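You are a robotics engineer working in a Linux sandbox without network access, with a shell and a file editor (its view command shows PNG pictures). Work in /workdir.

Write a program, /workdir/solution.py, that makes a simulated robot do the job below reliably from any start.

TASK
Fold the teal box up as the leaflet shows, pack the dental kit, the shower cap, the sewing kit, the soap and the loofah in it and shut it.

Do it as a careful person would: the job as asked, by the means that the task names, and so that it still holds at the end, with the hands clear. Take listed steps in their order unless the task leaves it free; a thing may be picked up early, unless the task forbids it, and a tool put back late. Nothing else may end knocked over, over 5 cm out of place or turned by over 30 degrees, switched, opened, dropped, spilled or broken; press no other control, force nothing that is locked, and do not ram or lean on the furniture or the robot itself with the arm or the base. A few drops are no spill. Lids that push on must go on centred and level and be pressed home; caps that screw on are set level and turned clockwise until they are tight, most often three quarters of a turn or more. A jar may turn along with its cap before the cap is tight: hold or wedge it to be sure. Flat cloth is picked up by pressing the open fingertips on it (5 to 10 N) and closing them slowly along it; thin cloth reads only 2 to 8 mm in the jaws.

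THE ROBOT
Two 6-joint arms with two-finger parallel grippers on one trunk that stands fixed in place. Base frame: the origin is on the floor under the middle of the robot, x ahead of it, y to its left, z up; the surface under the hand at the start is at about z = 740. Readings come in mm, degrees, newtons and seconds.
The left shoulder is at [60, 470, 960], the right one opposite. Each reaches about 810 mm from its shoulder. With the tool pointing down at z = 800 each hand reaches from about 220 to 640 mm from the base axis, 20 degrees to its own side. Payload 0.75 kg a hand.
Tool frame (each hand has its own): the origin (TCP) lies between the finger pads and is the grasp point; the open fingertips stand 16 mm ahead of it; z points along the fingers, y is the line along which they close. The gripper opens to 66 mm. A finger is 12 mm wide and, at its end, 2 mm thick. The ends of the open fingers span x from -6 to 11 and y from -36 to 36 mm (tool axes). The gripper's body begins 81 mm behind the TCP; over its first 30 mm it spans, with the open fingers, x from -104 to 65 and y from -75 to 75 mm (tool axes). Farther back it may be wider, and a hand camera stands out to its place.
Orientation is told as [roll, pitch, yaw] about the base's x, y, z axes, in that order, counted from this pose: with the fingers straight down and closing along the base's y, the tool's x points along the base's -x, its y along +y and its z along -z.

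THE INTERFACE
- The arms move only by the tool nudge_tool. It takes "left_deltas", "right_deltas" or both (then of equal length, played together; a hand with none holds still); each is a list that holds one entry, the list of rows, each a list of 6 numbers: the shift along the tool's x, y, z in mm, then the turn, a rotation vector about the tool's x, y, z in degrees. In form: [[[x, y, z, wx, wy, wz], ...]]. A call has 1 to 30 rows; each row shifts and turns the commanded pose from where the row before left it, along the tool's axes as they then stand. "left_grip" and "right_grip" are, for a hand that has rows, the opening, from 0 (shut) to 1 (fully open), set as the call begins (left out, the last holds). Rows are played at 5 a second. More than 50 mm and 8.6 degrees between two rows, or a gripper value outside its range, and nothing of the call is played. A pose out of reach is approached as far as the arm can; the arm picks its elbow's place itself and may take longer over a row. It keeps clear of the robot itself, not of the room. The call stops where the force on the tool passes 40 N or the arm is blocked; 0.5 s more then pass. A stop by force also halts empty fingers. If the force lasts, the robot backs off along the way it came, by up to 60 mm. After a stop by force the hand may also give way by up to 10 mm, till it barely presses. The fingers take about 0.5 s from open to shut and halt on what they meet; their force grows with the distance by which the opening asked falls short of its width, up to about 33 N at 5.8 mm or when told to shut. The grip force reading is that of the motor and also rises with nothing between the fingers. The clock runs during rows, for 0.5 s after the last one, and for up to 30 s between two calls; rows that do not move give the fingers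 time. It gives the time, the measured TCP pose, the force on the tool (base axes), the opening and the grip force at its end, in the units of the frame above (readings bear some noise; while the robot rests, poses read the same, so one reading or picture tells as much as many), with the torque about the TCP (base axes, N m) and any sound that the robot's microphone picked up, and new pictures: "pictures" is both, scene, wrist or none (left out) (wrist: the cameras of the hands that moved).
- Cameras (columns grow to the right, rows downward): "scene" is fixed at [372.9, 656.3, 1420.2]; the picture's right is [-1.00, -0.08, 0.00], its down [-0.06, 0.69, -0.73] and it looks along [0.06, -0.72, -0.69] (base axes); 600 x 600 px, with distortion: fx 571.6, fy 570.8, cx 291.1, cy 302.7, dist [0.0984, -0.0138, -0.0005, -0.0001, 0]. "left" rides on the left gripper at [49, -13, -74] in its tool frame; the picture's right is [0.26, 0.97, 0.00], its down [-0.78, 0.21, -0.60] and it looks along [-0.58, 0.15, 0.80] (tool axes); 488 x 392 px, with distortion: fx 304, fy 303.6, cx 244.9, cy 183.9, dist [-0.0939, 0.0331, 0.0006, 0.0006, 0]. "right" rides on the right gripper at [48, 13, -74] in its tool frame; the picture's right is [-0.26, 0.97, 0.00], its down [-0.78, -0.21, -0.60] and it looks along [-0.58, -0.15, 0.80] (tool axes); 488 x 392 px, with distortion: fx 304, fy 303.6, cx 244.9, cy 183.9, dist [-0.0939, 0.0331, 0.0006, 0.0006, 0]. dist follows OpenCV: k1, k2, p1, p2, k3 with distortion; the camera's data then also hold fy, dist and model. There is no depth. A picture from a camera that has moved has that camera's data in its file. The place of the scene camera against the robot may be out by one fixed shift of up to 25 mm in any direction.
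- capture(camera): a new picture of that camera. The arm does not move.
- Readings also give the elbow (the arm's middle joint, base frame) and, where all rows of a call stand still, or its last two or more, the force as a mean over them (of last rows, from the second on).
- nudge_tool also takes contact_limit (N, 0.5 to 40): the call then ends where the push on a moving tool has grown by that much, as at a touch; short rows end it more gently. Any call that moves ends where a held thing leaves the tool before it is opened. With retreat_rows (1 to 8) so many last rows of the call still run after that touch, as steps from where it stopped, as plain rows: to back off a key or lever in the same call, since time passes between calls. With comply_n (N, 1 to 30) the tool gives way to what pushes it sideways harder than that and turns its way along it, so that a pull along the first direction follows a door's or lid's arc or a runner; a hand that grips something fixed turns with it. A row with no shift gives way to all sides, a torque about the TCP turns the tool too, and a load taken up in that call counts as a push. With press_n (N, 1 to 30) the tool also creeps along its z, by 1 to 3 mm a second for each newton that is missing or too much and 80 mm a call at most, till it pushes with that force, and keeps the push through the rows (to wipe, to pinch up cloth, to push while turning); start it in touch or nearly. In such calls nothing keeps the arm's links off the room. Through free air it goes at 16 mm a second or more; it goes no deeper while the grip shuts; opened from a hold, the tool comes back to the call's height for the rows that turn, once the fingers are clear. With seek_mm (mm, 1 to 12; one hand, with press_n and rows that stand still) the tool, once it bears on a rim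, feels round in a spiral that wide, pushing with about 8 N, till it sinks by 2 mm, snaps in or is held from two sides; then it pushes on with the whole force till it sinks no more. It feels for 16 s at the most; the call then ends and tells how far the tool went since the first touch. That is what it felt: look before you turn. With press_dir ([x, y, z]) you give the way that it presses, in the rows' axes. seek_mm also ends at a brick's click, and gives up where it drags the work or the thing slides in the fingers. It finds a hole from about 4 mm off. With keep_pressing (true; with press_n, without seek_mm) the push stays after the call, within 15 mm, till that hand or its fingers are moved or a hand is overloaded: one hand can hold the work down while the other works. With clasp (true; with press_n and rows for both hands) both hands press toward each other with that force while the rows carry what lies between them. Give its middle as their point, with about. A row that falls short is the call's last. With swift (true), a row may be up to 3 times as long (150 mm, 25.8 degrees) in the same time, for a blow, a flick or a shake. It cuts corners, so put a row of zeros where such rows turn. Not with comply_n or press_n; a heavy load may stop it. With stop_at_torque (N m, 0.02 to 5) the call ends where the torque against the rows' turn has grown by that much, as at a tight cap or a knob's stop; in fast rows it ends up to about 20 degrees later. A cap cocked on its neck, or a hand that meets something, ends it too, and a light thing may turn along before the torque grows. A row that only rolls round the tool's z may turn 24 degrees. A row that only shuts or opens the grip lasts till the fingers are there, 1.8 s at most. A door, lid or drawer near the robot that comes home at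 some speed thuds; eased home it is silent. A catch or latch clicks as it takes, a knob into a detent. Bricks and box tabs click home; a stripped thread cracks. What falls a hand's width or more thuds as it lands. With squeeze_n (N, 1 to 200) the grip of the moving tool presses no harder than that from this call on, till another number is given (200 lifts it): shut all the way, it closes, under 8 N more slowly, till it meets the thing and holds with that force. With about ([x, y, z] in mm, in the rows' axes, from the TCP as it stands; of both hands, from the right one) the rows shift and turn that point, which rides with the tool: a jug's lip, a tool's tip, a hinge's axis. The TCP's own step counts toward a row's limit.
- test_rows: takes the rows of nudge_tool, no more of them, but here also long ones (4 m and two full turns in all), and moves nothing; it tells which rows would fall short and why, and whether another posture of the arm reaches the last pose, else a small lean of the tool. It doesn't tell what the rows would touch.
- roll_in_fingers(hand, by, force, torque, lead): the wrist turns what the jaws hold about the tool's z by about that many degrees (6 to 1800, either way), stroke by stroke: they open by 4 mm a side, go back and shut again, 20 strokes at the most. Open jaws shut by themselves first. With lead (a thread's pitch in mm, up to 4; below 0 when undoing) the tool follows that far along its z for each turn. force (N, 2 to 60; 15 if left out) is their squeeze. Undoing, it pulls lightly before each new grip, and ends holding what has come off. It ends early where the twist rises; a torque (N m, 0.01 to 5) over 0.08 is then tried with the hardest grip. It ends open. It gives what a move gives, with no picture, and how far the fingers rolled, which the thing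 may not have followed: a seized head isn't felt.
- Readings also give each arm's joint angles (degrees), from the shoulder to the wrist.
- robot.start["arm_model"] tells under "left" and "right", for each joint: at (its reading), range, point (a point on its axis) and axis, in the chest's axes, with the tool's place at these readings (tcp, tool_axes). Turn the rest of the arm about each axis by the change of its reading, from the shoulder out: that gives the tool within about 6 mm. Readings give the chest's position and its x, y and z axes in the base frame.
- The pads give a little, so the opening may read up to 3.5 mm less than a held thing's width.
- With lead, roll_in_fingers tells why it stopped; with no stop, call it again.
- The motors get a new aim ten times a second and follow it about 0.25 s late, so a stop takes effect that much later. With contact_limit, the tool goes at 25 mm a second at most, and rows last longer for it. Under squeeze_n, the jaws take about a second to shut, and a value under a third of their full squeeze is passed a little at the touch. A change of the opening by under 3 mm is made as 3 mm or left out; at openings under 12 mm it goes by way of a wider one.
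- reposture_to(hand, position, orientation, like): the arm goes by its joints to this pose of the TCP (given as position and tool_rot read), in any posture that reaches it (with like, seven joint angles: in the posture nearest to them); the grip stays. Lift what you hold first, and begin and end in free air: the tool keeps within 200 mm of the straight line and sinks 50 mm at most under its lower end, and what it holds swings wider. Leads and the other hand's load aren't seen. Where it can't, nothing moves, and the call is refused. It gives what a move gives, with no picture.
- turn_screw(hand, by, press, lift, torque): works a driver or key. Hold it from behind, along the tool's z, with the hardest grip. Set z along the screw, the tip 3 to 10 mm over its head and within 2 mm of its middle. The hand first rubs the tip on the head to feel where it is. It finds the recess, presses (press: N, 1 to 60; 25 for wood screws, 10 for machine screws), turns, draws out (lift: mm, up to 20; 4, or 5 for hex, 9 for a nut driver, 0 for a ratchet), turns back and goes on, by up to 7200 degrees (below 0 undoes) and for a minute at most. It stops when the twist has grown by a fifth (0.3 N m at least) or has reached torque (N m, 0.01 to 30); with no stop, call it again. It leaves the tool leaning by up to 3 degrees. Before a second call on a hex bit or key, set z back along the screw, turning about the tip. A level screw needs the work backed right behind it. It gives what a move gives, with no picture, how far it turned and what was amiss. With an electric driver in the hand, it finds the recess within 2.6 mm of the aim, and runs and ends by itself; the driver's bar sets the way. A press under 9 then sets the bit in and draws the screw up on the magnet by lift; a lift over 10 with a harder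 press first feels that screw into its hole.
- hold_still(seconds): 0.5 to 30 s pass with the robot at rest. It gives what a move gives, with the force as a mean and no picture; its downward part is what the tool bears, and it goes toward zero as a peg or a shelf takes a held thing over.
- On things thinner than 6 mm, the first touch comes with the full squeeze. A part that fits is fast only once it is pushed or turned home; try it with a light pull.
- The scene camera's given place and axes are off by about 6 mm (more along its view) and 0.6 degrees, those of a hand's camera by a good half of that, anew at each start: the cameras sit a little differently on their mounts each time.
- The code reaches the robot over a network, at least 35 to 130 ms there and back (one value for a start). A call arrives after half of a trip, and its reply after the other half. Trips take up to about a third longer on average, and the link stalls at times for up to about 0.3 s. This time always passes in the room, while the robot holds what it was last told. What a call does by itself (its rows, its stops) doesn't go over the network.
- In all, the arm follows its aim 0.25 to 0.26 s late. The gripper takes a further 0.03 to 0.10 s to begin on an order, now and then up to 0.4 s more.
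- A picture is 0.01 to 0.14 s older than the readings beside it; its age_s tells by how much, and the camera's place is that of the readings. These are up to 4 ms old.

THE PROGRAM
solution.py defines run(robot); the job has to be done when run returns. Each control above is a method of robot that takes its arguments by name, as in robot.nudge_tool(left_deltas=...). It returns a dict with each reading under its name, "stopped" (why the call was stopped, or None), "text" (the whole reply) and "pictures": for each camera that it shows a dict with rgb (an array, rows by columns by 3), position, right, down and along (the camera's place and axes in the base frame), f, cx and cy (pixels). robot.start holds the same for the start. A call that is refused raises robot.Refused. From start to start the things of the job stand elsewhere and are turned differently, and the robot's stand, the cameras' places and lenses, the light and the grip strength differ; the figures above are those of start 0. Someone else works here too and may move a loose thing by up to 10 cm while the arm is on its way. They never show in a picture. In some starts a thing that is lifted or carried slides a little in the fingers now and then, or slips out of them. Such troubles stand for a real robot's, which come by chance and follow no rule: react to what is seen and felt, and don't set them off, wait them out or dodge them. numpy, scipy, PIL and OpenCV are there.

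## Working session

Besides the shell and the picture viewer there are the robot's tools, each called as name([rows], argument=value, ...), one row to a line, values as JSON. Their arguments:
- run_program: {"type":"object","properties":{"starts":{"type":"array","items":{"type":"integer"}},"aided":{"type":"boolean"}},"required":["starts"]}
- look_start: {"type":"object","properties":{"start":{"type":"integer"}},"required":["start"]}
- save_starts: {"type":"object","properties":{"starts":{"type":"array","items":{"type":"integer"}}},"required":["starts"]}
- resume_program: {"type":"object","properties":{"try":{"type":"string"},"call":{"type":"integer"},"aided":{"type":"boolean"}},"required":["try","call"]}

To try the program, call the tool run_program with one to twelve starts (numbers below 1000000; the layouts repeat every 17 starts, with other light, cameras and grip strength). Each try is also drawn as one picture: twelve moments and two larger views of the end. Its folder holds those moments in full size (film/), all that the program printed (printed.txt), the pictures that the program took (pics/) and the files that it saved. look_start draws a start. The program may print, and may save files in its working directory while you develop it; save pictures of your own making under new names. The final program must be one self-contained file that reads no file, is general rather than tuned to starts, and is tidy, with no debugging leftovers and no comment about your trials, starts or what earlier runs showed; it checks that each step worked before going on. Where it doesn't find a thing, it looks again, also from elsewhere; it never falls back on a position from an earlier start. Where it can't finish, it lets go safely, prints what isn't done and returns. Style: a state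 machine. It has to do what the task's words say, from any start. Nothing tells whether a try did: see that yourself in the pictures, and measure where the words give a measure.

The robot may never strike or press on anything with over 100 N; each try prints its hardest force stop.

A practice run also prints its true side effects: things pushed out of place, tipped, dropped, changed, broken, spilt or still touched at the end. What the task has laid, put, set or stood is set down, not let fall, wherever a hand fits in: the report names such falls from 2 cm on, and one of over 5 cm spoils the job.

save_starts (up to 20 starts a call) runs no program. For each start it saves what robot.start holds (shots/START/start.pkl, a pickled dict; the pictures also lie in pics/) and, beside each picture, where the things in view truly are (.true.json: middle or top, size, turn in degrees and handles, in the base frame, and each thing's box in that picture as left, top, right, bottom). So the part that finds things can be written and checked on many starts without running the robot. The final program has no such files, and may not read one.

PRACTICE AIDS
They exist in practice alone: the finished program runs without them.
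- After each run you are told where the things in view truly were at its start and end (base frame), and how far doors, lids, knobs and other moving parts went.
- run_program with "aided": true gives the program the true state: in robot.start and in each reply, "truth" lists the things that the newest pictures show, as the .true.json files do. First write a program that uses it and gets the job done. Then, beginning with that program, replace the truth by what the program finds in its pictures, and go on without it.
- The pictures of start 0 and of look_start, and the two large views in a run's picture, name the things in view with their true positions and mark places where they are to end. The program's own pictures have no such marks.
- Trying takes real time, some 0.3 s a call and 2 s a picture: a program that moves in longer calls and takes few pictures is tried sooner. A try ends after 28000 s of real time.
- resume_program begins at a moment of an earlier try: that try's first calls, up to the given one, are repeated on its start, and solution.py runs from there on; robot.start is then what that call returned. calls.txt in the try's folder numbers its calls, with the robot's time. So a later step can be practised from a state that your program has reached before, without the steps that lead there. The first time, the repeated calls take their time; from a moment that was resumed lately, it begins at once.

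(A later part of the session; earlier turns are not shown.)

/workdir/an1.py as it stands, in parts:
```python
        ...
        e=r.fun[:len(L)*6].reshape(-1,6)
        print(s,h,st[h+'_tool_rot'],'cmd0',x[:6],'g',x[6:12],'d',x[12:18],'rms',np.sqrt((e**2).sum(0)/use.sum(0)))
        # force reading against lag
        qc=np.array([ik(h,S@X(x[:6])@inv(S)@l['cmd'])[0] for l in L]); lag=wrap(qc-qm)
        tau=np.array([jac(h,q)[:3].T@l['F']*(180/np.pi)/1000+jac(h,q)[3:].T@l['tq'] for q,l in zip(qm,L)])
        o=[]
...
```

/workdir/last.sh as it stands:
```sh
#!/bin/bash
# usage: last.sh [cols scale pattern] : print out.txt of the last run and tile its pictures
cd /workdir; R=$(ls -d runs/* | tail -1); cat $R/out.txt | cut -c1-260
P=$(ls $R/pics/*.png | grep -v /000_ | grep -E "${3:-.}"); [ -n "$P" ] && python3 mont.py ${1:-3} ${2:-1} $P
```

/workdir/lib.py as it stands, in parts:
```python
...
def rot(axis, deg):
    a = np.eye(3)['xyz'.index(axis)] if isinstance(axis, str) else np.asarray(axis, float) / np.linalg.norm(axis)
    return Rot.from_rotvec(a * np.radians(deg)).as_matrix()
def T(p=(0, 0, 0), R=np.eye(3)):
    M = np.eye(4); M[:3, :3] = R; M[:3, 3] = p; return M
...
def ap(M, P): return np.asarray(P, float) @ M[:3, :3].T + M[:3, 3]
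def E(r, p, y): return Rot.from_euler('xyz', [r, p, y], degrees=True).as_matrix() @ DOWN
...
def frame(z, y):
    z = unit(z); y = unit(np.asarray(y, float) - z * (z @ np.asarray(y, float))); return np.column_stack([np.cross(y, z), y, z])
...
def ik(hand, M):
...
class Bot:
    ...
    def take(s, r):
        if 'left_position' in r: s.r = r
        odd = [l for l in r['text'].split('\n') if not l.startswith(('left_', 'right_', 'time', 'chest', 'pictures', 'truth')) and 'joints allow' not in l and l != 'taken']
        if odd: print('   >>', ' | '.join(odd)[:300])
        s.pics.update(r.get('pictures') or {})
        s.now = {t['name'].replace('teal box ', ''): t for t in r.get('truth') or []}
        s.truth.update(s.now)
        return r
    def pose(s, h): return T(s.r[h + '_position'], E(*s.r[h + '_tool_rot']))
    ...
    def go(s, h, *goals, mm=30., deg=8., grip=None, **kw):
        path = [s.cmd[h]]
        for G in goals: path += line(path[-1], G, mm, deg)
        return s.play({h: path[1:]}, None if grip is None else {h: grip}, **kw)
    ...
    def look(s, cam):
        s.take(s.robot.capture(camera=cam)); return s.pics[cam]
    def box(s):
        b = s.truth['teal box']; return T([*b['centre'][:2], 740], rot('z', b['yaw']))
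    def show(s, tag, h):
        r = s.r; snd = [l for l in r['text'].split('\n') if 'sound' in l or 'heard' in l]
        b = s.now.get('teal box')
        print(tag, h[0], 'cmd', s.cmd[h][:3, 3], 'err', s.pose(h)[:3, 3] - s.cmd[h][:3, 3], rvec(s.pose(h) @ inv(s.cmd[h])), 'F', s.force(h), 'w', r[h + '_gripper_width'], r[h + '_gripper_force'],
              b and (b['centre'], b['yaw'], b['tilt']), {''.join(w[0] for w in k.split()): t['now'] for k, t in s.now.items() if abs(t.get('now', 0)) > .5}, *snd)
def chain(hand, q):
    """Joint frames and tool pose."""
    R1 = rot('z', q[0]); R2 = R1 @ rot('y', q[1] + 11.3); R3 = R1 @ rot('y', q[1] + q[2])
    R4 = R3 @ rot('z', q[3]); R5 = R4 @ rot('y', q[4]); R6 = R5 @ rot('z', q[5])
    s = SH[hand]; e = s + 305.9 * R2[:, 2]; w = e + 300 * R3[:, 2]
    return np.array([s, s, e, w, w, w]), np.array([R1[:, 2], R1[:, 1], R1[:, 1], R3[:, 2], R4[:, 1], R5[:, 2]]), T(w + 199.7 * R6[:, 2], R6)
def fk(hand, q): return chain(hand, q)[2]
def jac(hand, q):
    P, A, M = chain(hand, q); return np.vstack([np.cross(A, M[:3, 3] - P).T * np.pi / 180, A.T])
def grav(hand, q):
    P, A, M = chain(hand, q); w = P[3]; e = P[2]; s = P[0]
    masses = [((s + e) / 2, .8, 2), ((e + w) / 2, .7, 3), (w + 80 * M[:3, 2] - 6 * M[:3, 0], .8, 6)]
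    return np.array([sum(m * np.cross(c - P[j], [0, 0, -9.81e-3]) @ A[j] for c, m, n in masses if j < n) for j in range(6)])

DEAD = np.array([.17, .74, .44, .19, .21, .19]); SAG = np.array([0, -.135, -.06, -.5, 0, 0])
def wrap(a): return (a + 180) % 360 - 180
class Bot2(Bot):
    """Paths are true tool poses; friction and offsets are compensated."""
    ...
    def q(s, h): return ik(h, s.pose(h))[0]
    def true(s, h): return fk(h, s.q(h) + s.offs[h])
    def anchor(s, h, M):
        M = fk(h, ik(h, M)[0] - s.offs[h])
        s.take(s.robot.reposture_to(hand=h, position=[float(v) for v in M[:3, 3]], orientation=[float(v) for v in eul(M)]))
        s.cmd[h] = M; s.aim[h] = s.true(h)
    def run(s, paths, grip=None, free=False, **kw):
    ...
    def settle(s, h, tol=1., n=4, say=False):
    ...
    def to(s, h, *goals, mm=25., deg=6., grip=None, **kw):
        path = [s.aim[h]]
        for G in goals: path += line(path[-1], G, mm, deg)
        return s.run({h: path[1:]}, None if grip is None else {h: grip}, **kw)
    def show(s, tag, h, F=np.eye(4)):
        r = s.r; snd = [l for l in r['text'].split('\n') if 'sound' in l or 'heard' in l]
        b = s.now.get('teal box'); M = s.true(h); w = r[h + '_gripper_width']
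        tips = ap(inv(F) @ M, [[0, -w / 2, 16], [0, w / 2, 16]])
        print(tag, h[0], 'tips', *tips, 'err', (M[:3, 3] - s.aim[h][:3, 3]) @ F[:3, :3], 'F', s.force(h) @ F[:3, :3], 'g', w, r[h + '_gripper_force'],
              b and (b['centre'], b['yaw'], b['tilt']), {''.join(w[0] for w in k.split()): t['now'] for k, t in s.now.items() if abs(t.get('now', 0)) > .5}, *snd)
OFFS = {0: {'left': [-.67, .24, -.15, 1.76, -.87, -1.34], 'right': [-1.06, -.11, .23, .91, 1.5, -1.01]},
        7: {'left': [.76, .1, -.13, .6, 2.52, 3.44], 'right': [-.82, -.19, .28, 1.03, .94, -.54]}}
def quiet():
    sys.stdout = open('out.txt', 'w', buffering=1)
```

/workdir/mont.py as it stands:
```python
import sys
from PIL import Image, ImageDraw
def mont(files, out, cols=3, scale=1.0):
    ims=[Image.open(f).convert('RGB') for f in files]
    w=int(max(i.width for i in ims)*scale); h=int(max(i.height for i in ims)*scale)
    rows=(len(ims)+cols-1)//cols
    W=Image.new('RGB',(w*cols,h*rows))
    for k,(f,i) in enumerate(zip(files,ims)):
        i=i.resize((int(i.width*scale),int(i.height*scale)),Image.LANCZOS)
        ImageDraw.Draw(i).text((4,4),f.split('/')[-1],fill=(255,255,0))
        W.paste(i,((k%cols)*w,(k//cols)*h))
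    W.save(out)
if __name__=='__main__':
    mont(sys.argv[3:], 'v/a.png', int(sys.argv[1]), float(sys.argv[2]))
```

```bash
/workdir/last.sh 3 1
```

```text
shut 1row 761.0/767.5/2 757.0/763.2/2 753.0/759.9/3 749.0/759.6/10 745.0/759.7/18 741.0/759.6/23 737.0/759.6/25 up 817.0/804.6
shut 2row 761.0/767.2/3 757.0/763.5/1 753.0/759.6/3 749.0/759.5/10 745.0/759.6/16 741.0/759.4/22 737.0/759.4/26 up 817.0/804.8
open 1row 761.0/767.9/2 757.0/764.1/2 753.0/760.0/4 749.0/759.8/12 745.0/759.9/16 741.0/759.6/19 737.0/759.5/26 up 817.0/805.3
open 2row 761.0/767.9/3 757.0/763.8/2 753.0/760.1/3 749.0/759.9/10 745.0/759.7/14 741.0/759.6/20 737.0/759.7/25 up 817.0/803.8
near shut 761.0/767.1/2 757.0/762.9/3 753.0/759.7/5 749.0/759.7/12 745.0/759.8/17 741.0/759.8/25 737.0/759.4/28 up 817.0/806.0
near open 761.0/767.7/3 757.0/763.8/3 753.0/760.1/3 749.0/759.6/10 745.0/759.5/18 741.0/759.7/23 737.0/759.6/28 up 817.0/805.7
   >> stops so far: 1, the hardest at 40 N | stopped in row 2 (left hand): the force on the tool passed its limit at 40 N (the readings are from after the stop); the commanded pose is now the measured one
   !! stopped in row 2 (left hand): the force on the tool passed its limit at 40 N (the readings are from after the stop); the commanded pose is now the measured one []
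   >> stops so far: 1, the hardest at 40 N
rep shut 761.0/759.2/7 757.0/759.1/14 753.0/759.1/22 749.0/759.3/26 745.0/759.2/29 741.0/759.3/32 759.9/759.9/0 up 839.9/826.4
   >> stops so far: 1, the hardest at 40 N
   >> stops so far: 1, the hardest at 40 N
   >> stops so far: 1, the hardest at 40 N
   >> stops so far: 1, the hardest at 40 N
   >> stops so far: 1, the hardest at 40 N
   >> stops so far: 1, the hardest at 40 N
   >> stops so far: 1, the hardest at 40 N
   >> stops so far: 1, the hardest at 40 N
   >> stops so far: 1, the hardest at 40 N
   >> stops so far: 1, the hardest at 40 N
rep open 761.0/766.4/2 757.0/762.5/3 753.0/760.1/4 749.0/759.9/9 745.0/759.7/16 741.0/759.6/21 737.0/759.3/27 up 817.0/803.4
```

```bash
cd /workdir
python3 - <<'EOF'
s=open('/workdir/lib.py').read()
s=s.replace("s.cmd[h] = M; s.aim[h] = s.true(h)","s.cmd[h] = s.pose(h); s.aim[h] = s.true(h)")
s=s.replace("'pictures', 'truth'))","'pictures', 'truth', 'stops so far'))")
open('/workdir/lib.py','w').write(s)
EOF
cat > solution.py <<'EOF'
import sys; sys.path.insert(0, '/workdir')
from lib import *
def run(robot):
    quiet()
    b = Bot2(robot, OFFS[7]); B = b.box()
    F = B @ T([97, 225, 0])
    def tool(u, w, lean, width, v=0):
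        """inner fingertip at (u, w); lean>0 raises the outer finger"""
        R = rot('y', -lean) @ frame([0, 0, -1], [1, 0, 0])
        M = T([u, v, w], R) @ T([0, width / 2, -16])
        return F @ M
    b.anchor('right', T([330, -330, 950], E(0, 0, 30)))
    b.anchor('left', T([330, 200, 950], E(0, 0, -40)))
    b.to('right', T([360, 60, 900], rot('z', 90) @ E(0, -35, 0)), free=True)
    b.to('left', tool(-10, 40, -3, 60), grip=60 / 66, free=True); b.settle('left', say=True); b.show('', 'left', F)
    b.to('left', tool(-10, 10, -3, 60), mm=4); b.show('', 'left', F)
    for w in (5, 1, -3):
        b.to('left', tool(-10, w, -3, 60), mm=2); b.show('down', 'left', F)
    b.look('left'); b.look('right')
    for wd in (54, 48):
        b.to('left', tool(-10, -3, -3, max(wd, 53)), grip=wd / 66); b.show('close', 'left', F)
    for lean in (3, 8, 15, 25):
        b.to('left', tool(-10, -3, lean, 53), deg=2); b.show('lean', 'left', F)
    b.look('left'); b.look('right'); b.show('', 'left', F)
    b.to('left', tool(-10, -3, 25, 66), grip=1); b.show('open', 'left', F)
    b.to('left', tool(-10, 60, 25, 66), mm=10); b.show('up', 'left', F)
    b.look('left'); b.show('', 'left', F)
EOF
```

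```text
(no output)
```

run_program(starts=[7], aided=true)

```text
start 7: the program ran to its end; ended at 30 s after 25 calls; force stops 0; side effects: none; picture: runs/011_start7/film.png
truly, at the start (base frame, mm): teal box middle [379.0, 50.0, 741.0], turned 11.0 degrees; dental kit middle [334.0, -379.0, 758.0], turned 101.0 degrees; teal box inside top [379.0, 52.0, 743.0], turned 11.0 degrees; shower cap middle [424.0, -411.0, 758.0], turned 101.0 degrees; sewing kit middle [406.0, -317.0, 756.0], turned 101.0 degrees; soap middle [510.0, -395.0, 757.0], turned 101.0 degrees; loofah middle [492.0, -300.0, 759.0], turned 101.0 degrees; teal box left front ear middle [277.0, -85.0, 741.0], turned to -0.0 degrees (shut 90.0, open 0.0); teal box left side middle [255.0, 25.0, 741.0], turned to 0.0 degrees (shut 90.0, open 0.0); teal box front wall middle [402.0, -60.0, 741.0], turned to -0.0 degrees (shut 90.0, open 0.0); teal box wall top middle [407.0, -88.0, 741.0], turned to -0.0 degrees (shut 90.0, open 0.0); teal box inner wall middle [413.0, -116.0, 741.0], turned to -0.0 degrees (shut 90.0, open 0.0); teal box left back ear middle [233.0, 135.0, 741.0], turned to 0.0 degrees (shut 90.0, open 0.0); teal box back wall middle [357.0, 160.0, 741.0], turned to -0.0 degrees (shut 90.0, open 0.0); teal box right front ear middle [526.0, -35.0, 741.0], turned to -0.0 degrees (shut 90.0, open 0.0); teal box right side middle [504.0, 75.0, 741.0], turned to 0.0 degrees (shut 90.0, open 0.0)
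truly, at the end (base frame, mm): teal box middle [380.0, 49.0, 742.0], turned 11.0 degrees; dental kit middle [334.0, -379.0, 758.0], turned 101.0 degrees; teal box inside top [379.0, 50.0, 743.0], turned 11.0 degrees; shower cap middle [424.0, -411.0, 758.0], turned 101.0 degrees; sewing kit middle [406.0, -317.0, 756.0], turned 101.0 degrees; soap middle [510.0, -395.0, 757.0], turned 101.0 degrees; loofah middle [492.0, -300.0, 759.0], turned 101.0 degrees; teal box right lid wing middle [450.0, 290.0, 742.0], turned to 0.0 degrees (shut 90.0, open 0.0); teal box right back ear middle [482.0, 183.0, 742.0], turned to 0.0 degrees (shut 90.0, open 0.0); teal box lid middle [336.0, 263.0, 741.0], turned to 0.0 degrees (shut 90.0, open 0.0); teal box lid flap middle [316.0, 364.0, 742.0], turned to 0.0 degrees (shut 90.0, open 0.0); teal box back wall middle [357.0, 159.0, 742.0], turned to -0.0 degrees (shut 90.0, open 0.0); teal box left side middle [255.0, 23.0, 742.0], turned to 0.0 degrees (shut 90.0, open 0.0); teal box front wall middle [402.0, -62.0, 742.0], turned to 0.0 degrees (shut 90.0, open 0.0); teal box right side middle [504.0, 74.0, 742.0], turned to 0.0 degrees (shut 90.0, open 0.0); teal box left back ear middle [233.0, 133.0, 742.0], turned to 0.0 degrees (shut 90.0, open 0.0)
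truly, parts that move: teal box left front ear turns from 90 (shut) to 0 (open) degrees: -0 at the start, -0 to -0 on the way, 0 at the end; teal box left side turns from 90 (shut) to 0 (open) degrees: 0 at the start, 0 to 0 on the way, 0 at the end; teal box front wall turns from 90 (shut) to 0 (open) degrees: -0 at the start, -0 to -0 on the way, 0 at the end; teal box wall top turns from 90 (shut) to 0 (open) degrees: -0 at the start, -0 to -0 on the way, -0 at the end; teal box inner wall turns from 90 (shut) to 0 (open) degrees: -0 at the start, -0 to -0 on the way, -0 at the end; teal box left back ear turns from 90 (shut) to 0 (open) degrees: 0 at the start, 0 to 0 on the way, 0 at the end; teal box back wall turns from 90 (shut) to 0 (open) degrees: -0 at the start, -0 to -0 on the way, -0 at the end; teal box right front ear turns from 90 (shut) to 0 (open) degrees: -0 at the start, -0 to -0 on the way, -0 at the end
```

```bash
/workdir/last.sh 3 1
```

```text
   settle [ 2.6 -1.6  7. ] [ 22 -88  -9 -74   5  49] [ 1.  1. -1. -1. -1.  1.]
   settle [ 2.  -1.5  4.4] [ 21 -72  26 -80 -58  75] [-1.  1.  1.  1. -1. -1.]
   settle [ 1.7 -1.8  3.5] [  1 -34 -24 -39  11  17] [-1.  1. -1.  1.  1. -1.]
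   settle [ 1.7 -0.6  1.7] [  3 -21  -5  -5 -24  27] [-1.  1.  1.  1. -1. -1.]
 l tips [-9.6 -0.4 40.5] [50.4 -0.5 37.5] err [ 0.4 -0.4  0.6] F [ 2.  -0.3  2.1] g 60.0 0.1 ([379.0, 50.0, 741.0], 11.0, 0) {}
 l tips [-10.3  -1.4  10.6] [49.6 -1.2  7.5] err [-0.3 -1.3  0.6] F [ 1.7 -0.7  3.2] g 60.0 0.0 ([379.0, 50.0, 741.0], 11.0, 0) {}
down l tips [-10.3  -1.4   5.6] [49.6 -1.2  2.5] err [-0.3 -1.3  0.6] F [ 2.  -0.7  2.9] g 60.0 0.0 ([379.0, 50.0, 741.0], 11.0, 0) {}
down l tips [-9.8 -1.4  3. ] [49.7 -1.3  0.1] err [-0.1 -1.3  2.1] F [-0.2  0.5  6.3] g 59.5 0.0 ([379.0, 50.0, 741.0], 11.0, 0) {}
down l tips [-9.3 -1.6  2.7] [49.8 -1.3 -0.1] err [ 0.2 -1.4  5.9] F [-3.   3.6 13.4] g 59.2 0.1 ([379.0, 50.0, 742.0], 11.0, 0) {}
close l tips [-7.7 -1.9  3.1] [46.7 -2.   0.7] err [ 2.4 -1.8  6.3] F [ 4.  -1.9  4.6] g 54.5 1.3 ([380.0, 50.0, 742.0], 11.0, 0) {}
close l tips [-5.2 -2.8  3. ] [42.8 -2.7  0.9] err [ 2.2 -2.6  6.4] F [ 3.3 -2.1  4.1] g 48.0 0.9 ([381.0, 50.0, 742.0], 11.0, 0) {}
lean l tips [-4.8 -2.7  3.2] [42.9 -2.7  6.1] err [ 2.5 -2.5  6.2] F [ 4.7 -3.2  3.4] g 47.8 0.8 ([381.0, 50.0, 742.0], 11.0, 0) {}
lean l tips [-4.9 -2.9  3.3] [42.4 -2.8 10.1] err [ 2.4 -2.7  6. ] F [ 3.  -1.5  3.9] g 47.8 0.9 ([381.0, 50.0, 742.0], 11.0, 0) {}
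lean l tips [-4.3 -3.2  3.6] [41.5 -3.3 16.3] err [ 2.9 -3.   6.1] F [ 2.8 -3.2  4.8] g 47.5 0.1 ([382.0, 50.0, 742.0], 11.0, 0) {}
lean l tips [-3.9 -3.7  4.2] [38.6 -3.7 24.9] err [ 3.1 -3.4  6.2] F [ 1.7 -3.1  3.1] g 47.2 0.1 ([382.0, 50.0, 742.0], 11.0, 0) {}
 l tips [-3.9 -3.7  4.2] [38.6 -3.7 24.9] err [ 3.1 -3.4  6.2] F [ 1.7 -3.1  3.1] g 47.2 0.1 ([382.0, 50.0, 742.0], 11.0, 0) {}
open l tips [-5.9 -6.   7. ] [53.3 -5.5 36.1] err [ 3.5 -5.4 10.4] F [-3.4  4.1  2.6] g 66.0 0.0 ([380.0, 49.0, 742.0], 11.0, 0) {}
up l tips [-9.6 -0.8 60.3] [50.1 -0.8 88.4] err [ 0.3 -0.7  0.4] F [-0.9  0.6 -5.5] g 66.0 0.0 ([380.0, 49.0, 742.0], 11.0, 0) {}
 l tips [-9.6 -0.8 60.3] [50.1 -0.8 88.4] err [ 0.3 -0.7  0.4] F [-0.9  0.6 -5.5] g 66.0 0.0 ([380.0, 49.0, 742.0], 11.0, 0) {}
```

View /workdir/v/a.png

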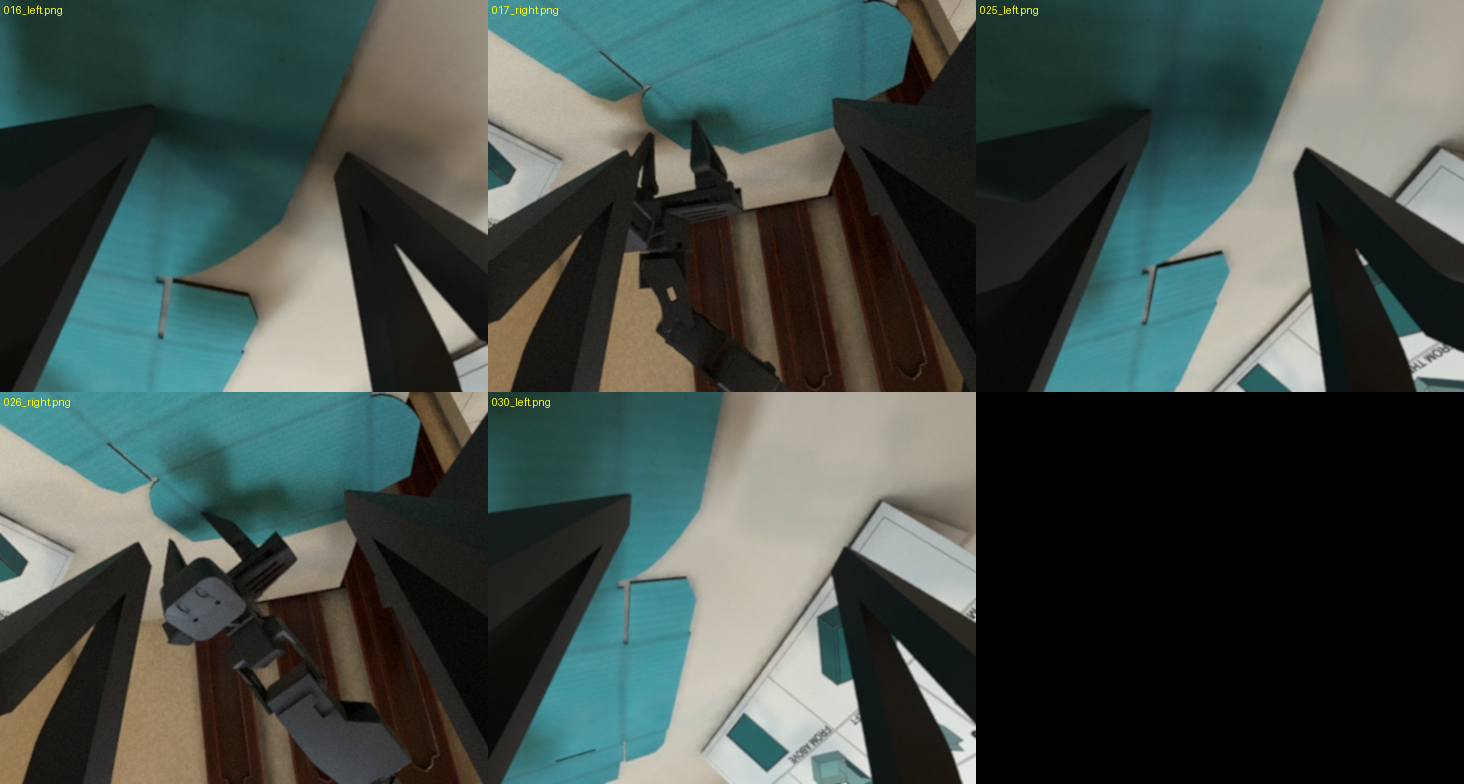

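```bash
cd /workdir; python3 - <<'EOF'
s=open('/workdir/solution.py').read()
a=s.index("    b.to('left', tool(-10, 40")
s=s[:a]+'''    b.to('left', tool(-17, 40, -3, 62), grip=62 / 66, free=True); b.settle('left', n=5); b.show('', 'left', F)
    b.to('left', tool(-17, 10, -3, 62), mm=4)
    b.to('left', tool(-17, -6, -3, 62), mm=2); b.show('down', 'left', F)
    for wd in (58, 54, 50, 46):
        b.to('left', tool(-17, -6, -3, max(wd, 54)), grip=wd / 66); b.show('close', 'left', F)
        if b.r['left_gripper_force'] > 7: break
    b.look('left')
    for lean in (1, 4, 8, 15, 25):
        b.to('left', tool(-17, -6, lean, 54), deg=2); b.show('lean', 'left', F)
    b.look('left'); b.look('right'); b.show('', 'left', F)
    b.to('left', tool(-17, -6, 25, 66), grip=1); b.show('open', 'left', F)
    b.to('left', tool(-17, 60, 25, 66), mm=10); b.show('up', 'left', F)
    b.look('left'); b.show('', 'left', F)
'''
open('/workdir/solution.py','w').write(s)
EOF
```

```text
(no output)
```

run_program(starts=[7], aided=true)

```text
start 7: the program ran to its end; ended at 32 s after 25 calls; force stops 0; side effects: none; picture: runs/012_start7/film.png
truly, at the start (base frame, mm): teal box middle [379.0, 50.0, 741.0], turned 11.0 degrees; dental kit middle [334.0, -379.0, 758.0], turned 101.0 degrees; teal box inside top [379.0, 52.0, 743.0], turned 11.0 degrees; shower cap middle [424.0, -411.0, 758.0], turned 101.0 degrees; sewing kit middle [406.0, -317.0, 756.0], turned 101.0 degrees; soap middle [510.0, -395.0, 757.0], turned 101.0 degrees; loofah middle [492.0, -300.0, 759.0], turned 101.0 degrees; teal box left front ear middle [277.0, -85.0, 741.0], turned to -0.0 degrees (shut 90.0, open 0.0); teal box left side middle [255.0, 25.0, 741.0], turned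 to 0.0 degrees (shut 90.0, open 0.0); teal box front wall middle [402.0, -60.0, 741.0], turned to -0.0 degrees (shut 90.0, open 0.0); teal box wall top middle [407.0, -88.0, 741.0], turned to -0.0 degrees (shut 90.0, open 0.0); teal box inner wall middle [413.0, -116.0, 741.0], turned to -0.0 degrees (shut 90.0, open 0.0); teal box left back ear middle [233.0, 135.0, 741.0], turned to 0.0 degrees (shut 90.0, open 0.0); teal box back wall middle [357.0, 160.0, 741.0], turned to -0.0 degrees (shut 90.0, open 0.0); teal box right front ear middle [526.0, -35.0, 741.0], turned to -0.0 degrees (shut 90.0, open 0.0); teal box right side middle [504.0, 75.0, 741.0], turned to 0.0 degrees (shut 90.0, open 0.0)
truly, at the end (base frame, mm): teal box middle [378.0, 48.0, 742.0], turned 12.0 degrees; dental kit middle [334.0, -379.0, 758.0], turned 101.0 degrees; teal box inside top [378.0, 50.0, 743.0], turned 12.0 degrees; shower cap middle [424.0, -411.0, 758.0], turned 101.0 degrees; sewing kit middle [406.0, -317.0, 756.0], turned 101.0 degrees; soap middle [510.0, -395.0, 757.0], turned 101.0 degrees; loofah middle [492.0, -300.0, 759.0], turned 101.0 degrees; teal box right lid wing middle [448.0, 290.0, 742.0], turned to 1.3 degrees (shut 90.0, open 0.0); teal box right back ear middle [480.0, 183.0, 742.0], turned to 0.0 degrees (shut 90.0, open 0.0); teal box lid middle [334.0, 263.0, 741.0], turned to 0.0 degrees (shut 90.0, open 0.0); teal box lid flap middle [314.0, 363.0, 742.0], turned to 0.0 degrees (shut 90.0, open 0.0); teal box back wall middle [356.0, 158.0, 742.0], turned to -0.0 degrees (shut 90.0, open 0.0); teal box left side middle [254.0, 22.0, 742.0], turned to 0.0 degrees (shut 90.0, open 0.0); teal box front wall middle [401.0, -62.0, 742.0], turned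 to 0.0 degrees (shut 90.0, open 0.0); teal box right side middle [503.0, 74.0, 742.0], turned to 0.0 degrees (shut 90.0, open 0.0); teal box left back ear middle [231.0, 132.0, 742.0], turned to 0.0 degrees (shut 90.0, open 0.0)
truly, parts that move: teal box left front ear turns from 90 (shut) to 0 (open) degrees: -0 at the start, -0 to -0 on the way, 0 at the end; teal box left side turns from 90 (shut) to 0 (open) degrees: 0 at the start, 0 to 0 on the way, 0 at the end; teal box front wall turns from 90 (shut) to 0 (open) degrees: -0 at the start, -0 to -0 on the way, 0 at the end; teal box wall top turns from 90 (shut) to 0 (open) degrees: -0 at the start, -0 to -0 on the way, -0 at the end; teal box inner wall turns from 90 (shut) to 0 (open) degrees: -0 at the start, -0 to -0 on the way, -0 at the end; teal box left back ear turns from 90 (shut) to 0 (open) degrees: 0 at the start, 0 to 0 on the way, 0 at the end; teal box back wall turns from 90 (shut) to 0 (open) degrees: -0 at the start, -0 to -0 on the way, -0 at the end; teal box right front ear turns from 90 (shut) to 0 (open) degrees: -0 at the start, -0 to -0 on the way, -0 at the end
```

```bash
/workdir/last.sh 4 0.9
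```

```text
 l tips [-17.    0.2  40.4] [44.9  0.2 37. ] err [0.  0.1 0.3] F [-6.5  3.7  0.8] g 62.0 0.1 ([379.0, 50.0, 741.0], 11.0, 0) {}
down l tips [-15.2  -1.1   2.7] [44.9 -0.9 -0.2] err [ 0.8 -0.9  8.9] F [-5.5  5.  20.8] g 60.2 0.0 ([379.0, 50.0, 742.0], 11.0, 0) {}
close l tips [-13.8  -1.3   2.9] [44.2 -1.1  0.3] err [ 3.1 -1.1  9.1] F [ 3.2 -0.9  8.7] g 58.0 1.5 ([380.0, 50.0, 742.0], 11.0, 0) {}
close l tips [-12.9  -1.6   2.9] [41.6 -1.5  0.8] err [ 4.1 -1.3  9.2] F [ 3.8 -0.7  9.5] g 54.5 0.5 ([381.0, 50.0, 742.0], 11.0, 0) {}
close l tips [-11.6  -1.9   2.9] [40.5 -1.6  1. ] err [ 4.2 -1.5  9.3] F [ 1.7 -0.6  6. ] g 52.2 6.1 ([381.0, 50.0, 742.0], 11.0, 0) {}
close l tips [-8.4 -2.3  3.2] [38.7 -1.9  1.7] err [ 4.9 -1.9  9.9] F [ 4.  -1.7  1.7] g 47.2 1.8 ([380.0, 50.0, 741.0], 11.0, 0) {'rlw': 0.7}
lean l tips [-8.3 -2.4  2.9] [38.2 -2.   4.2] err [ 4.8 -2.   9.1] F [ 4.5 -2.   7.6] g 46.5 0.3 ([380.0, 50.0, 742.0], 11.0, 0) {'rlw': 1.3}
lean l tips [-8.  -2.2  3.2] [38. -2.  7.] err [ 4.8 -1.9  9.2] F [ 4.4 -1.9  7.8] g 46.2 0.1 ([380.0, 50.0, 742.0], 11.0, 0) {'rlw': 1.3}
lean l tips [-8.1 -2.3  3.4] [37.5 -2.1 10.4] err [ 4.7 -1.9  9.1] F [ 3.6 -2.   8.3] g 46.2 0.0 ([380.0, 50.0, 742.0], 11.0, 0) {'rlw': 1.3}
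lean l tips [-8.1 -2.5  3.4] [36.2 -2.5 15.7] err [ 4.8 -2.2  8.5] F [ 2.9 -1.   7.4] g 46.0 0.1 ([380.0, 50.0, 742.0], 11.0, 0) {'rlw': 1.3}
lean l tips [-8.3 -2.6  4.1] [32.9 -2.7 24.1] err [ 4.6 -2.4  8.5] F [ 1.2 -1.3  5.5] g 45.8 0.1 ([380.0, 50.0, 742.0], 11.0, 0) {'rlw': 1.3}
 l tips [-8.3 -2.6  4.1] [32.9 -2.7 24.1] err [ 4.6 -2.4  8.5] F [ 1.2 -1.3  5.5] g 45.8 0.1 ([380.0, 50.0, 742.0], 11.0, 0) {'rlw': 1.3}
open l tips [-11.   -4.6   4.5] [48.1 -4.3 33.5] err [ 5.3 -4.1 10.9] F [-4.9  4.6  4.8] g 65.8 0.0 ([378.0, 48.0, 742.0], 12.0, 0) {'rlw': 1.3}
up l tips [-16.2  -0.8  60. ] [43.5 -0.8 87.8] err [ 0.8 -0.6 -0. ] F [ 1.  -0.3 -5.1] g 65.8 0.1 ([378.0, 48.0, 742.0], 12.0, 0) {'rlw': 1.3}
 l tips [-16.2  -0.8  60. ] [43.5 -0.8 87.8] err [ 0.8 -0.6 -0. ] F [ 1.  -0.3 -5.1] g 65.8 0.1 ([378.0, 48.0, 742.0], 12.0, 0) {'rlw': 1.3}
```

View /workdir/v/a.png

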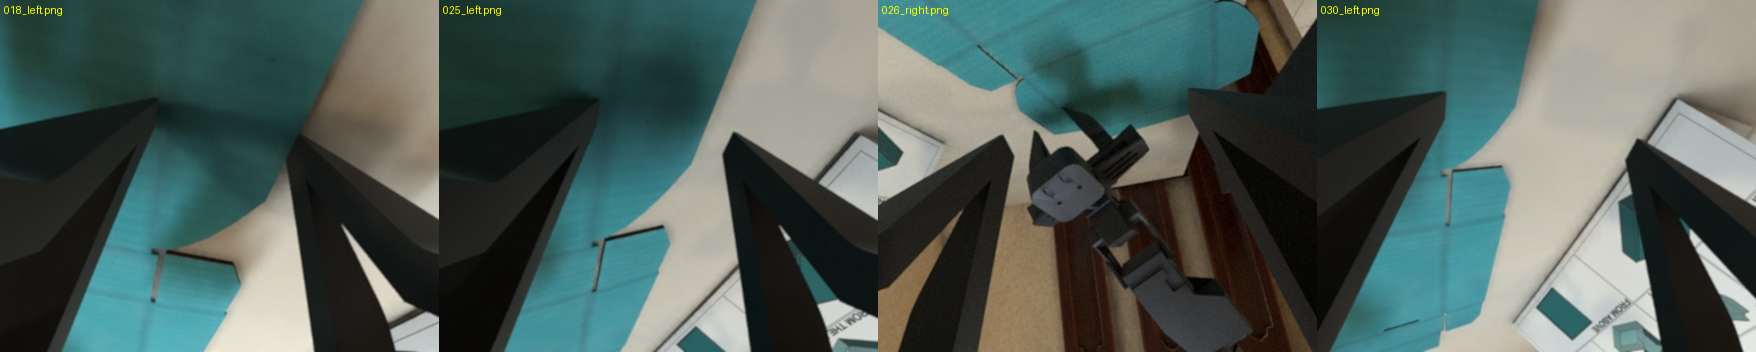

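```bash
cd /workdir; python3 - <<'EOF'
s=open('/workdir/an1.py').read()
a=s.index("        tau=np.array")
s=s[:a]+'''        def tw(q,l):
            P,A,M=chain(h,q); return np.r_[np.cross(A[:3],P[3]-P[:3])@l['F']/1000, A[3:]@l['tq']]
        tau=np.array([tw(q,l) for q,l in zip(qm,L)])
        o=[]
        for j in range(6):
            A=np.c_[lag[:,j],G[:,j],np.ones(len(L))]; c=np.linalg.lstsq(A,tau[:,j],rcond=None)[0]; o.append('%.2f(%.2f,%.2f)~%.2f/%.2f'%(*c,(A@c-tau[:,j]).std(),tau[:,j].std()))
        print('    tau',*o)
'''
s=s.replace("        print(s,h,st","        0 and print(s,h,st")
open('/workdir/an1.py','w').write(s)
EOF
python3 an1.py
```

```text
    tau 0.07(0.00,-0.03)~0.22/0.22 -1.67(-0.27,0.86)~0.39/1.29 -1.47(-0.27,0.47)~0.49/0.91 -0.21(-0.05,0.01)~0.05/0.08 -0.43(0.10,0.01)~0.13/0.20 0.02(-0.02,0.01)~0.03/0.03
    tau -0.13(0.00,0.04)~0.25/0.25 -1.71(-0.06,-0.48)~0.40/1.31 -1.50(-0.75,2.42)~0.45/0.89 -0.19(0.19,-0.00)~0.05/0.08 -0.46(-0.03,-0.00)~0.13/0.20 -0.01(-1.19,0.01)~0.03/0.03
    tau -0.49(0.00,0.00)~0.23/0.25 -1.75(-0.22,0.18)~0.30/1.29 -1.65(-0.47,1.15)~0.31/0.89 -0.23(0.03,-0.00)~0.05/0.07 -0.49(-0.15,-0.00)~0.09/0.17 -0.00(-1.43,-0.00)~0.03/0.03
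    tau -0.46(0.00,0.00)~0.26/0.28 -1.79(-0.03,-0.94)~0.31/1.28 -1.57(-0.53,1.27)~0.40/0.86 -0.22(-0.01,-0.00)~0.04/0.07 -0.31(0.09,0.01)~0.12/0.15 -0.00(-1.03,-0.00)~0.03/0.03
```

```bash
cd /workdir; cat > solution.py <<'EOF'
import sys; sys.path.insert(0, '/workdir')
from lib import *
import pickle
def run(robot):
    quiet()
    b = Bot2(robot, OFFS[7]); log = []
    b.anchor('right', T([330, -330, 950], E(0, 0, 30)))
    b.anchor('left', T([330, 200, 950], E(0, 0, -40)))
    rng = np.random.default_rng(0); h = 'left'
    for p, R in (([400, 70], E(0, 0, -30)), ([340, 260], E(0, 0, 20)), ([380, 60], E(-25, -20, -60)), ([340, 260], E(25, 0, -60))):
        M = T([*p, 743], R) @ T([0, 0, -16])
        b.to(h, T([0, 0, 40]) @ M, grip=0, free=True); b.settle(h, n=5)
        b.to(h, M, mm=5); q = b.q(h); C0 = ik(h, b.cmd[h])[0]
        Jp = jac(h, q)[:3] + np.cross(jac(h, q)[3:].T, 16 * M[:3, 2]).T * np.pi / 180
        kp = np.array([150, 265, 227, 30, 37, 10.])
        for F in ([0, 0, -6], [0, 0, -12], [0, 0, -20], [6, 0, -20], [-6, 0, -20], [0, 6, -20], [0, -6, -20], [5, 5, -24], [-5, -5, -24], [0, 0, -14], [0, 0, -6]):
            dq = np.degrees(Jp.T @ np.array(F) * 180 / np.pi / 1000 / kp)
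            b.go(h, fk(h, C0 + dq), mm=4, deg=1)
            r = robot.hold_still(seconds=.6); b.take(r)
            log.append(dict(F=F, cmd=b.cmd[h], pose=b.pose(h), Fr=np.array(r['left_mean force']), tq=np.array(r['left_wrist_torque']), lag=b.lag[h].copy()))
            print(F, r['left_mean force'], r['left_wrist_torque'], ap(b.true(h), [0, 0, 16]), np.round(100 * (ik(h, b.cmd[h])[0] - b.q(h) - b.lag[h] - SAG * grav(h, q))))
        b.to(h, T([0, 0, 60]) @ M)
    pickle.dump(log, open('log.pkl', 'wb'))
EOF
```

```text
(no output)
```

run_program(starts=[7])

```text
start 7: the program ran to its end; ended at 166 s after 115 calls; force stops 5, the hardest at 47 N; side effects: none; picture: runs/013_start7/film.png
truly, at the start (base frame, mm): teal box middle [379.0, 50.0, 741.0], turned 11.0 degrees; dental kit middle [334.0, -379.0, 758.0], turned 101.0 degrees; teal box inside top [379.0, 52.0, 743.0], turned 11.0 degrees; shower cap middle [424.0, -411.0, 758.0], turned 101.0 degrees; sewing kit middle [406.0, -317.0, 756.0], turned 101.0 degrees; soap middle [510.0, -395.0, 757.0], turned 101.0 degrees; loofah middle [492.0, -300.0, 759.0], turned 101.0 degrees; teal box left front ear middle [277.0, -85.0, 741.0], turned to -0.0 degrees (shut 90.0, open 0.0); teal box left side middle [255.0, 25.0, 741.0], turned to 0.0 degrees (shut 90.0, open 0.0); teal box front wall middle [402.0, -60.0, 741.0], turned to -0.0 degrees (shut 90.0, open 0.0); teal box wall top middle [407.0, -88.0, 741.0], turned to -0.0 degrees (shut 90.0, open 0.0); teal box inner wall middle [413.0, -116.0, 741.0], turned to -0.0 degrees (shut 90.0, open 0.0); teal box left back ear middle [233.0, 135.0, 741.0], turned to 0.0 degrees (shut 90.0, open 0.0); teal box back wall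 middle [357.0, 160.0, 741.0], turned to -0.0 degrees (shut 90.0, open 0.0); teal box right front ear middle [526.0, -35.0, 741.0], turned to -0.0 degrees (shut 90.0, open 0.0); teal box right side middle [504.0, 75.0, 741.0], turned to 0.0 degrees (shut 90.0, open 0.0)
truly, at the end (base frame, mm): teal box middle [378.0, 52.0, 742.0], turned 12.0 degrees; dental kit middle [334.0, -379.0, 758.0], turned 101.0 degrees; teal box inside top [377.0, 54.0, 743.0], turned 12.0 degrees; shower cap middle [424.0, -411.0, 758.0], turned 101.0 degrees; sewing kit middle [406.0, -317.0, 756.0], turned 101.0 degrees; soap middle [510.0, -395.0, 757.0], turned 101.0 degrees; loofah middle [492.0, -300.0, 759.0], turned 101.0 degrees; teal box lid middle [333.0, 267.0, 741.0], turned to 0.0 degrees (shut 90.0, open 0.0); teal box back wall middle [355.0, 162.0, 742.0], turned to -0.0 degrees (shut 90.0, open 0.0); teal box lid flap middle [313.0, 367.0, 742.0], turned to 0.0 degrees (shut 90.0, open 0.0); teal box right lid wing middle [447.0, 294.0, 742.0], turned to 0.1 degrees (shut 90.0, open 0.0); teal box left lid wing middle [218.0, 246.0, 742.0], turned to 0.1 degrees (shut 90.0, open 0.0); teal box right back ear middle [479.0, 187.0, 742.0], turned to 0.1 degrees (shut 90.0, open 0.0); teal box left back ear middle [231.0, 136.0, 742.0], turned to 0.0 degrees (shut 90.0, open 0.0); sundries board middle [425.0, -362.0, 744.0], turned 101.0 degrees; teal box right side middle [502.0, 78.0, 742.0], turned to 0.0 degrees (shut 90.0, open 0.0)
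truly, parts that move: teal box left front ear turns from 90 (shut) to 0 (open) degrees: -0 at the start, -0 to -0 on the way, -0 at the end; teal box left side turns from 90 (shut) to 0 (open) degrees: 0 at the start, 0 to 0 on the way, 0 at the end; teal box front wall turns from 90 (shut) to 0 (open) degrees: -0 at the start, -0 to -0 on the way, 0 at the end; teal box wall top turns from 90 (shut) to 0 (open) degrees: -0 at the start, -0 to -0 on the way, -0 at the end; teal box inner wall turns from 90 (shut) to 0 (open) degrees: -0 at the start, -0 to -0 on the way, -0 at the end; teal box left back ear turns from 90 (shut) to 0 (open) degrees: 0 at the start, 0 to 0 on the way, 0 at the end; teal box back wall turns from 90 (shut) to 0 (open) degrees: -0 at the start, -0 to -0 on the way, -0 at the end; teal box right front ear turns from 90 (shut) to 0 (open) degrees: -0 at the start, -0 to -0 on the way, 0 at the end
```

```bash
cd /workdir; ./last.sh | sed -n '1,11p;23,33p'; cat > an4.py <<'EOF'
from lib import *
import pickle,glob
np.set_printoptions(precision=2)
log=pickle.load(open(sorted(glob.glob('runs/*/log.pkl'))[-1],'rb')); h='left'
for mode in ('tcp','wrist'):
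  lag=[];tau=[]
  for l in log:
    q=ik(h,l['pose'])[0]; P,A,M=chain(h,q)
    lag.append(wrap(ik(h,l['cmd'])[0]-q-l['lag']-SAG*grav(h,q)))
    tau.append(-(np.cross(A,M[:3,3]-P)@l['Fr']/1000+A@l['tq']) if mode=='tcp' else -np.r_[np.cross(A[:3],P[3]-P[:3])@l['Fr']/1000,A[3:]@l['tq']])
  lag=np.array(lag);tau=np.array(tau); grp=np.eye(4)[np.arange(len(log))//11]
  for j in range(6):
    A=np.c_[tau[:,j],grp]; c=np.linalg.lstsq(A,lag[:,j],rcond=None)[0]; print(mode,j,'kp %.0f'%(57.3/c[0]),c[1:],'res %.2f of %.2f'%((A@c-lag[:,j]).std(),lag[:,j].std()))
EOF
python3 an4.py
```

```text
[0, 0, -6] [4.0, -4.64, 13.89] [0.24, 0.33, 0.02] [399.7  70.1 743.3] [-15. 160.  57. -17.  10. -20.]
[0, 0, -12] [5.83, -6.3, 17.77] [0.26, 0.29, -0.04] [399.6  70.  743.2] [-15. 244.  66. -13.  57. -21.]
[0, 0, -20] [1.43, -1.71, 23.27] [-0.05, 0.07, -0.01] [399.5  70.  743.1] [-17. 339. 112.   1.  76. -30.]
[6, 0, -20] [-3.34, -1.14, 30.71] [0.39, 0.61, 0.09] [399.9  70.1 743. ] [105. 317.  83.  69. -54.  21.]
[-6, 0, -20] [8.14, -4.17, 25.13] [-0.08, -0.27, -0.14] [397.4  70.7 743.1] [-121.  340.  181.  -96.  114.  -33.]
[0, 6, -20] [0.13, -4.46, 24.31] [-0.24, -0.06, 0.11] [395.7  73.4 743.1] [ 87. 349. 176.  80.  71.  20.]
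[0, -6, -20] [-5.35, 11.22, 31.62] [0.41, 0.18, -0.11] [397.5  70.  743. ] [-105.  306.   88.  -57. -134.  -50.]
[5, 5, -24] [-3.34, -4.37, 33.48] [0.0, 0.38, 0.15] [397.7  70.1 742.8] [193. 378. 158.  96.  57. 103.]
[-5, -5, -24] [7.29, -0.82, 31.98] [0.35, 0.07, -0.13] [397.5  69.1 743. ] [-181.  364.  167. -120.    4.  -37.]
[0, 0, -14] [2.4, -2.96, 20.8] [0.16, 0.22, 0.06] [397.6  69.6 743.2] [ -9. 259.  94.  29.  16.  33.]
[0, 0, -6] [-3.06, 3.24, 15.07] [-0.04, 0.06, 0.04] [397.5  69.7 743.3] [  2. 162.  54.  -6. -15.  42.]
   >> stopped in row 8 (left hand): the force on the tool passed its limit at 40 N (the readings are from after the stop); the commanded pose is now the measured one
   !! stopped in row 8 (left hand): the force on the tool passed its limit at 40 N (the readings are from after the stop); the commanded pose is now the measured one []
[5, 5, -24] [0.69, -0.79, 5.51] [0.22, 0.17, -0.04] [339.  262.2 743.2] [ 13. -66.  39. -33. -25.  38.]
[-5, -5, -24] [2.59, 5.34, 36.87] [0.16, 0.01, -0.19] [338.8 261.7 742.5] [-132.  260.  155. -105.    8.  -41.]
[0, 0, -14] [-5.78, 5.25, 32.42] [-0.09, 0.1, 0.07] [339.  262.1 742.7] [-24. 178. 105.  -6. -50.  17.]
[0, 0, -6] [-5.93, 5.87, 25.75] [-0.06, 0.05, -0.04] [338.9 262.  742.8] [-14. 116.  72. -33. -67.  49.]
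[0, 0, -6] [-4.81, 3.95, 10.95] [0.03, -0.05, 0.02] [383.6  58.1 746.8] [  6. 164.  34.  84. -30. -30.]
[0, 0, -12] [-4.0, 2.61, 17.46] [-0.13, 0.18, 0.05] [383.8  58.1 746.5] [ 16. 232.  82. 133. -39.  29.]
[0, 0, -20] [-2.73, 0.36, 26.53] [-0.18, 0.18, 0.21] [383.9  58.1 746.2] [ 28. 323. 141. 210. -51.  42.]
[6, 0, -20] [-9.17, 5.89, 31.49] [0.07, 0.64, -0.05] [385.2  57.5 745.8] [ 148.  317.   81.  180. -157.   71.]
[-6, 0, -20] [6.39, -4.99, 21.12] [-0.11, -0.09, 0.14] [382.3  60.3 746.2] [-83. 343. 189. 154.  64. -10.]
tcp 0 kp 83 [-0.04  0.   -0.09 -0.03] res 0.18 of 0.73
tcp 1 kp 246 [-0.13 -0.46  0.4   0.45] res 0.31 of 1.13
tcp 2 kp 315 [-0.14  0.28  0.27  0.08] res 0.20 of 0.56
tcp 3 kp 64 [-0.1   0.02  0.07 -0.25] res 0.40 of 0.99
tcp 4 kp 108 [-0.03  0.02  0.08  0.2 ] res 0.24 of 0.69
tcp 5 kp 20 [ 0.    0.04 -0.24  0.05] res 0.34 of 0.45
wrist 0 kp 88 [-0.05 -0.    0.08 -0.21] res 0.32 of 0.73
wrist 1 kp 262 [ 0.13 -0.44  0.56  0.45] res 0.41 of 1.13
wrist 2 kp 244 [-0.42  0.04  0.09 -0.09] res 0.23 of 0.56
wrist 3 kp 17 [-0.19 -0.1   0.88 -0.53] res 0.45 of 0.99
wrist 4 kp 31 [ 0.57  0.12 -0.13 -0.17] res 0.41 of 0.69
wrist 5 kp 20 [ 0.    0.04 -0.24  0.05] res 0.34 of 0.45
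```

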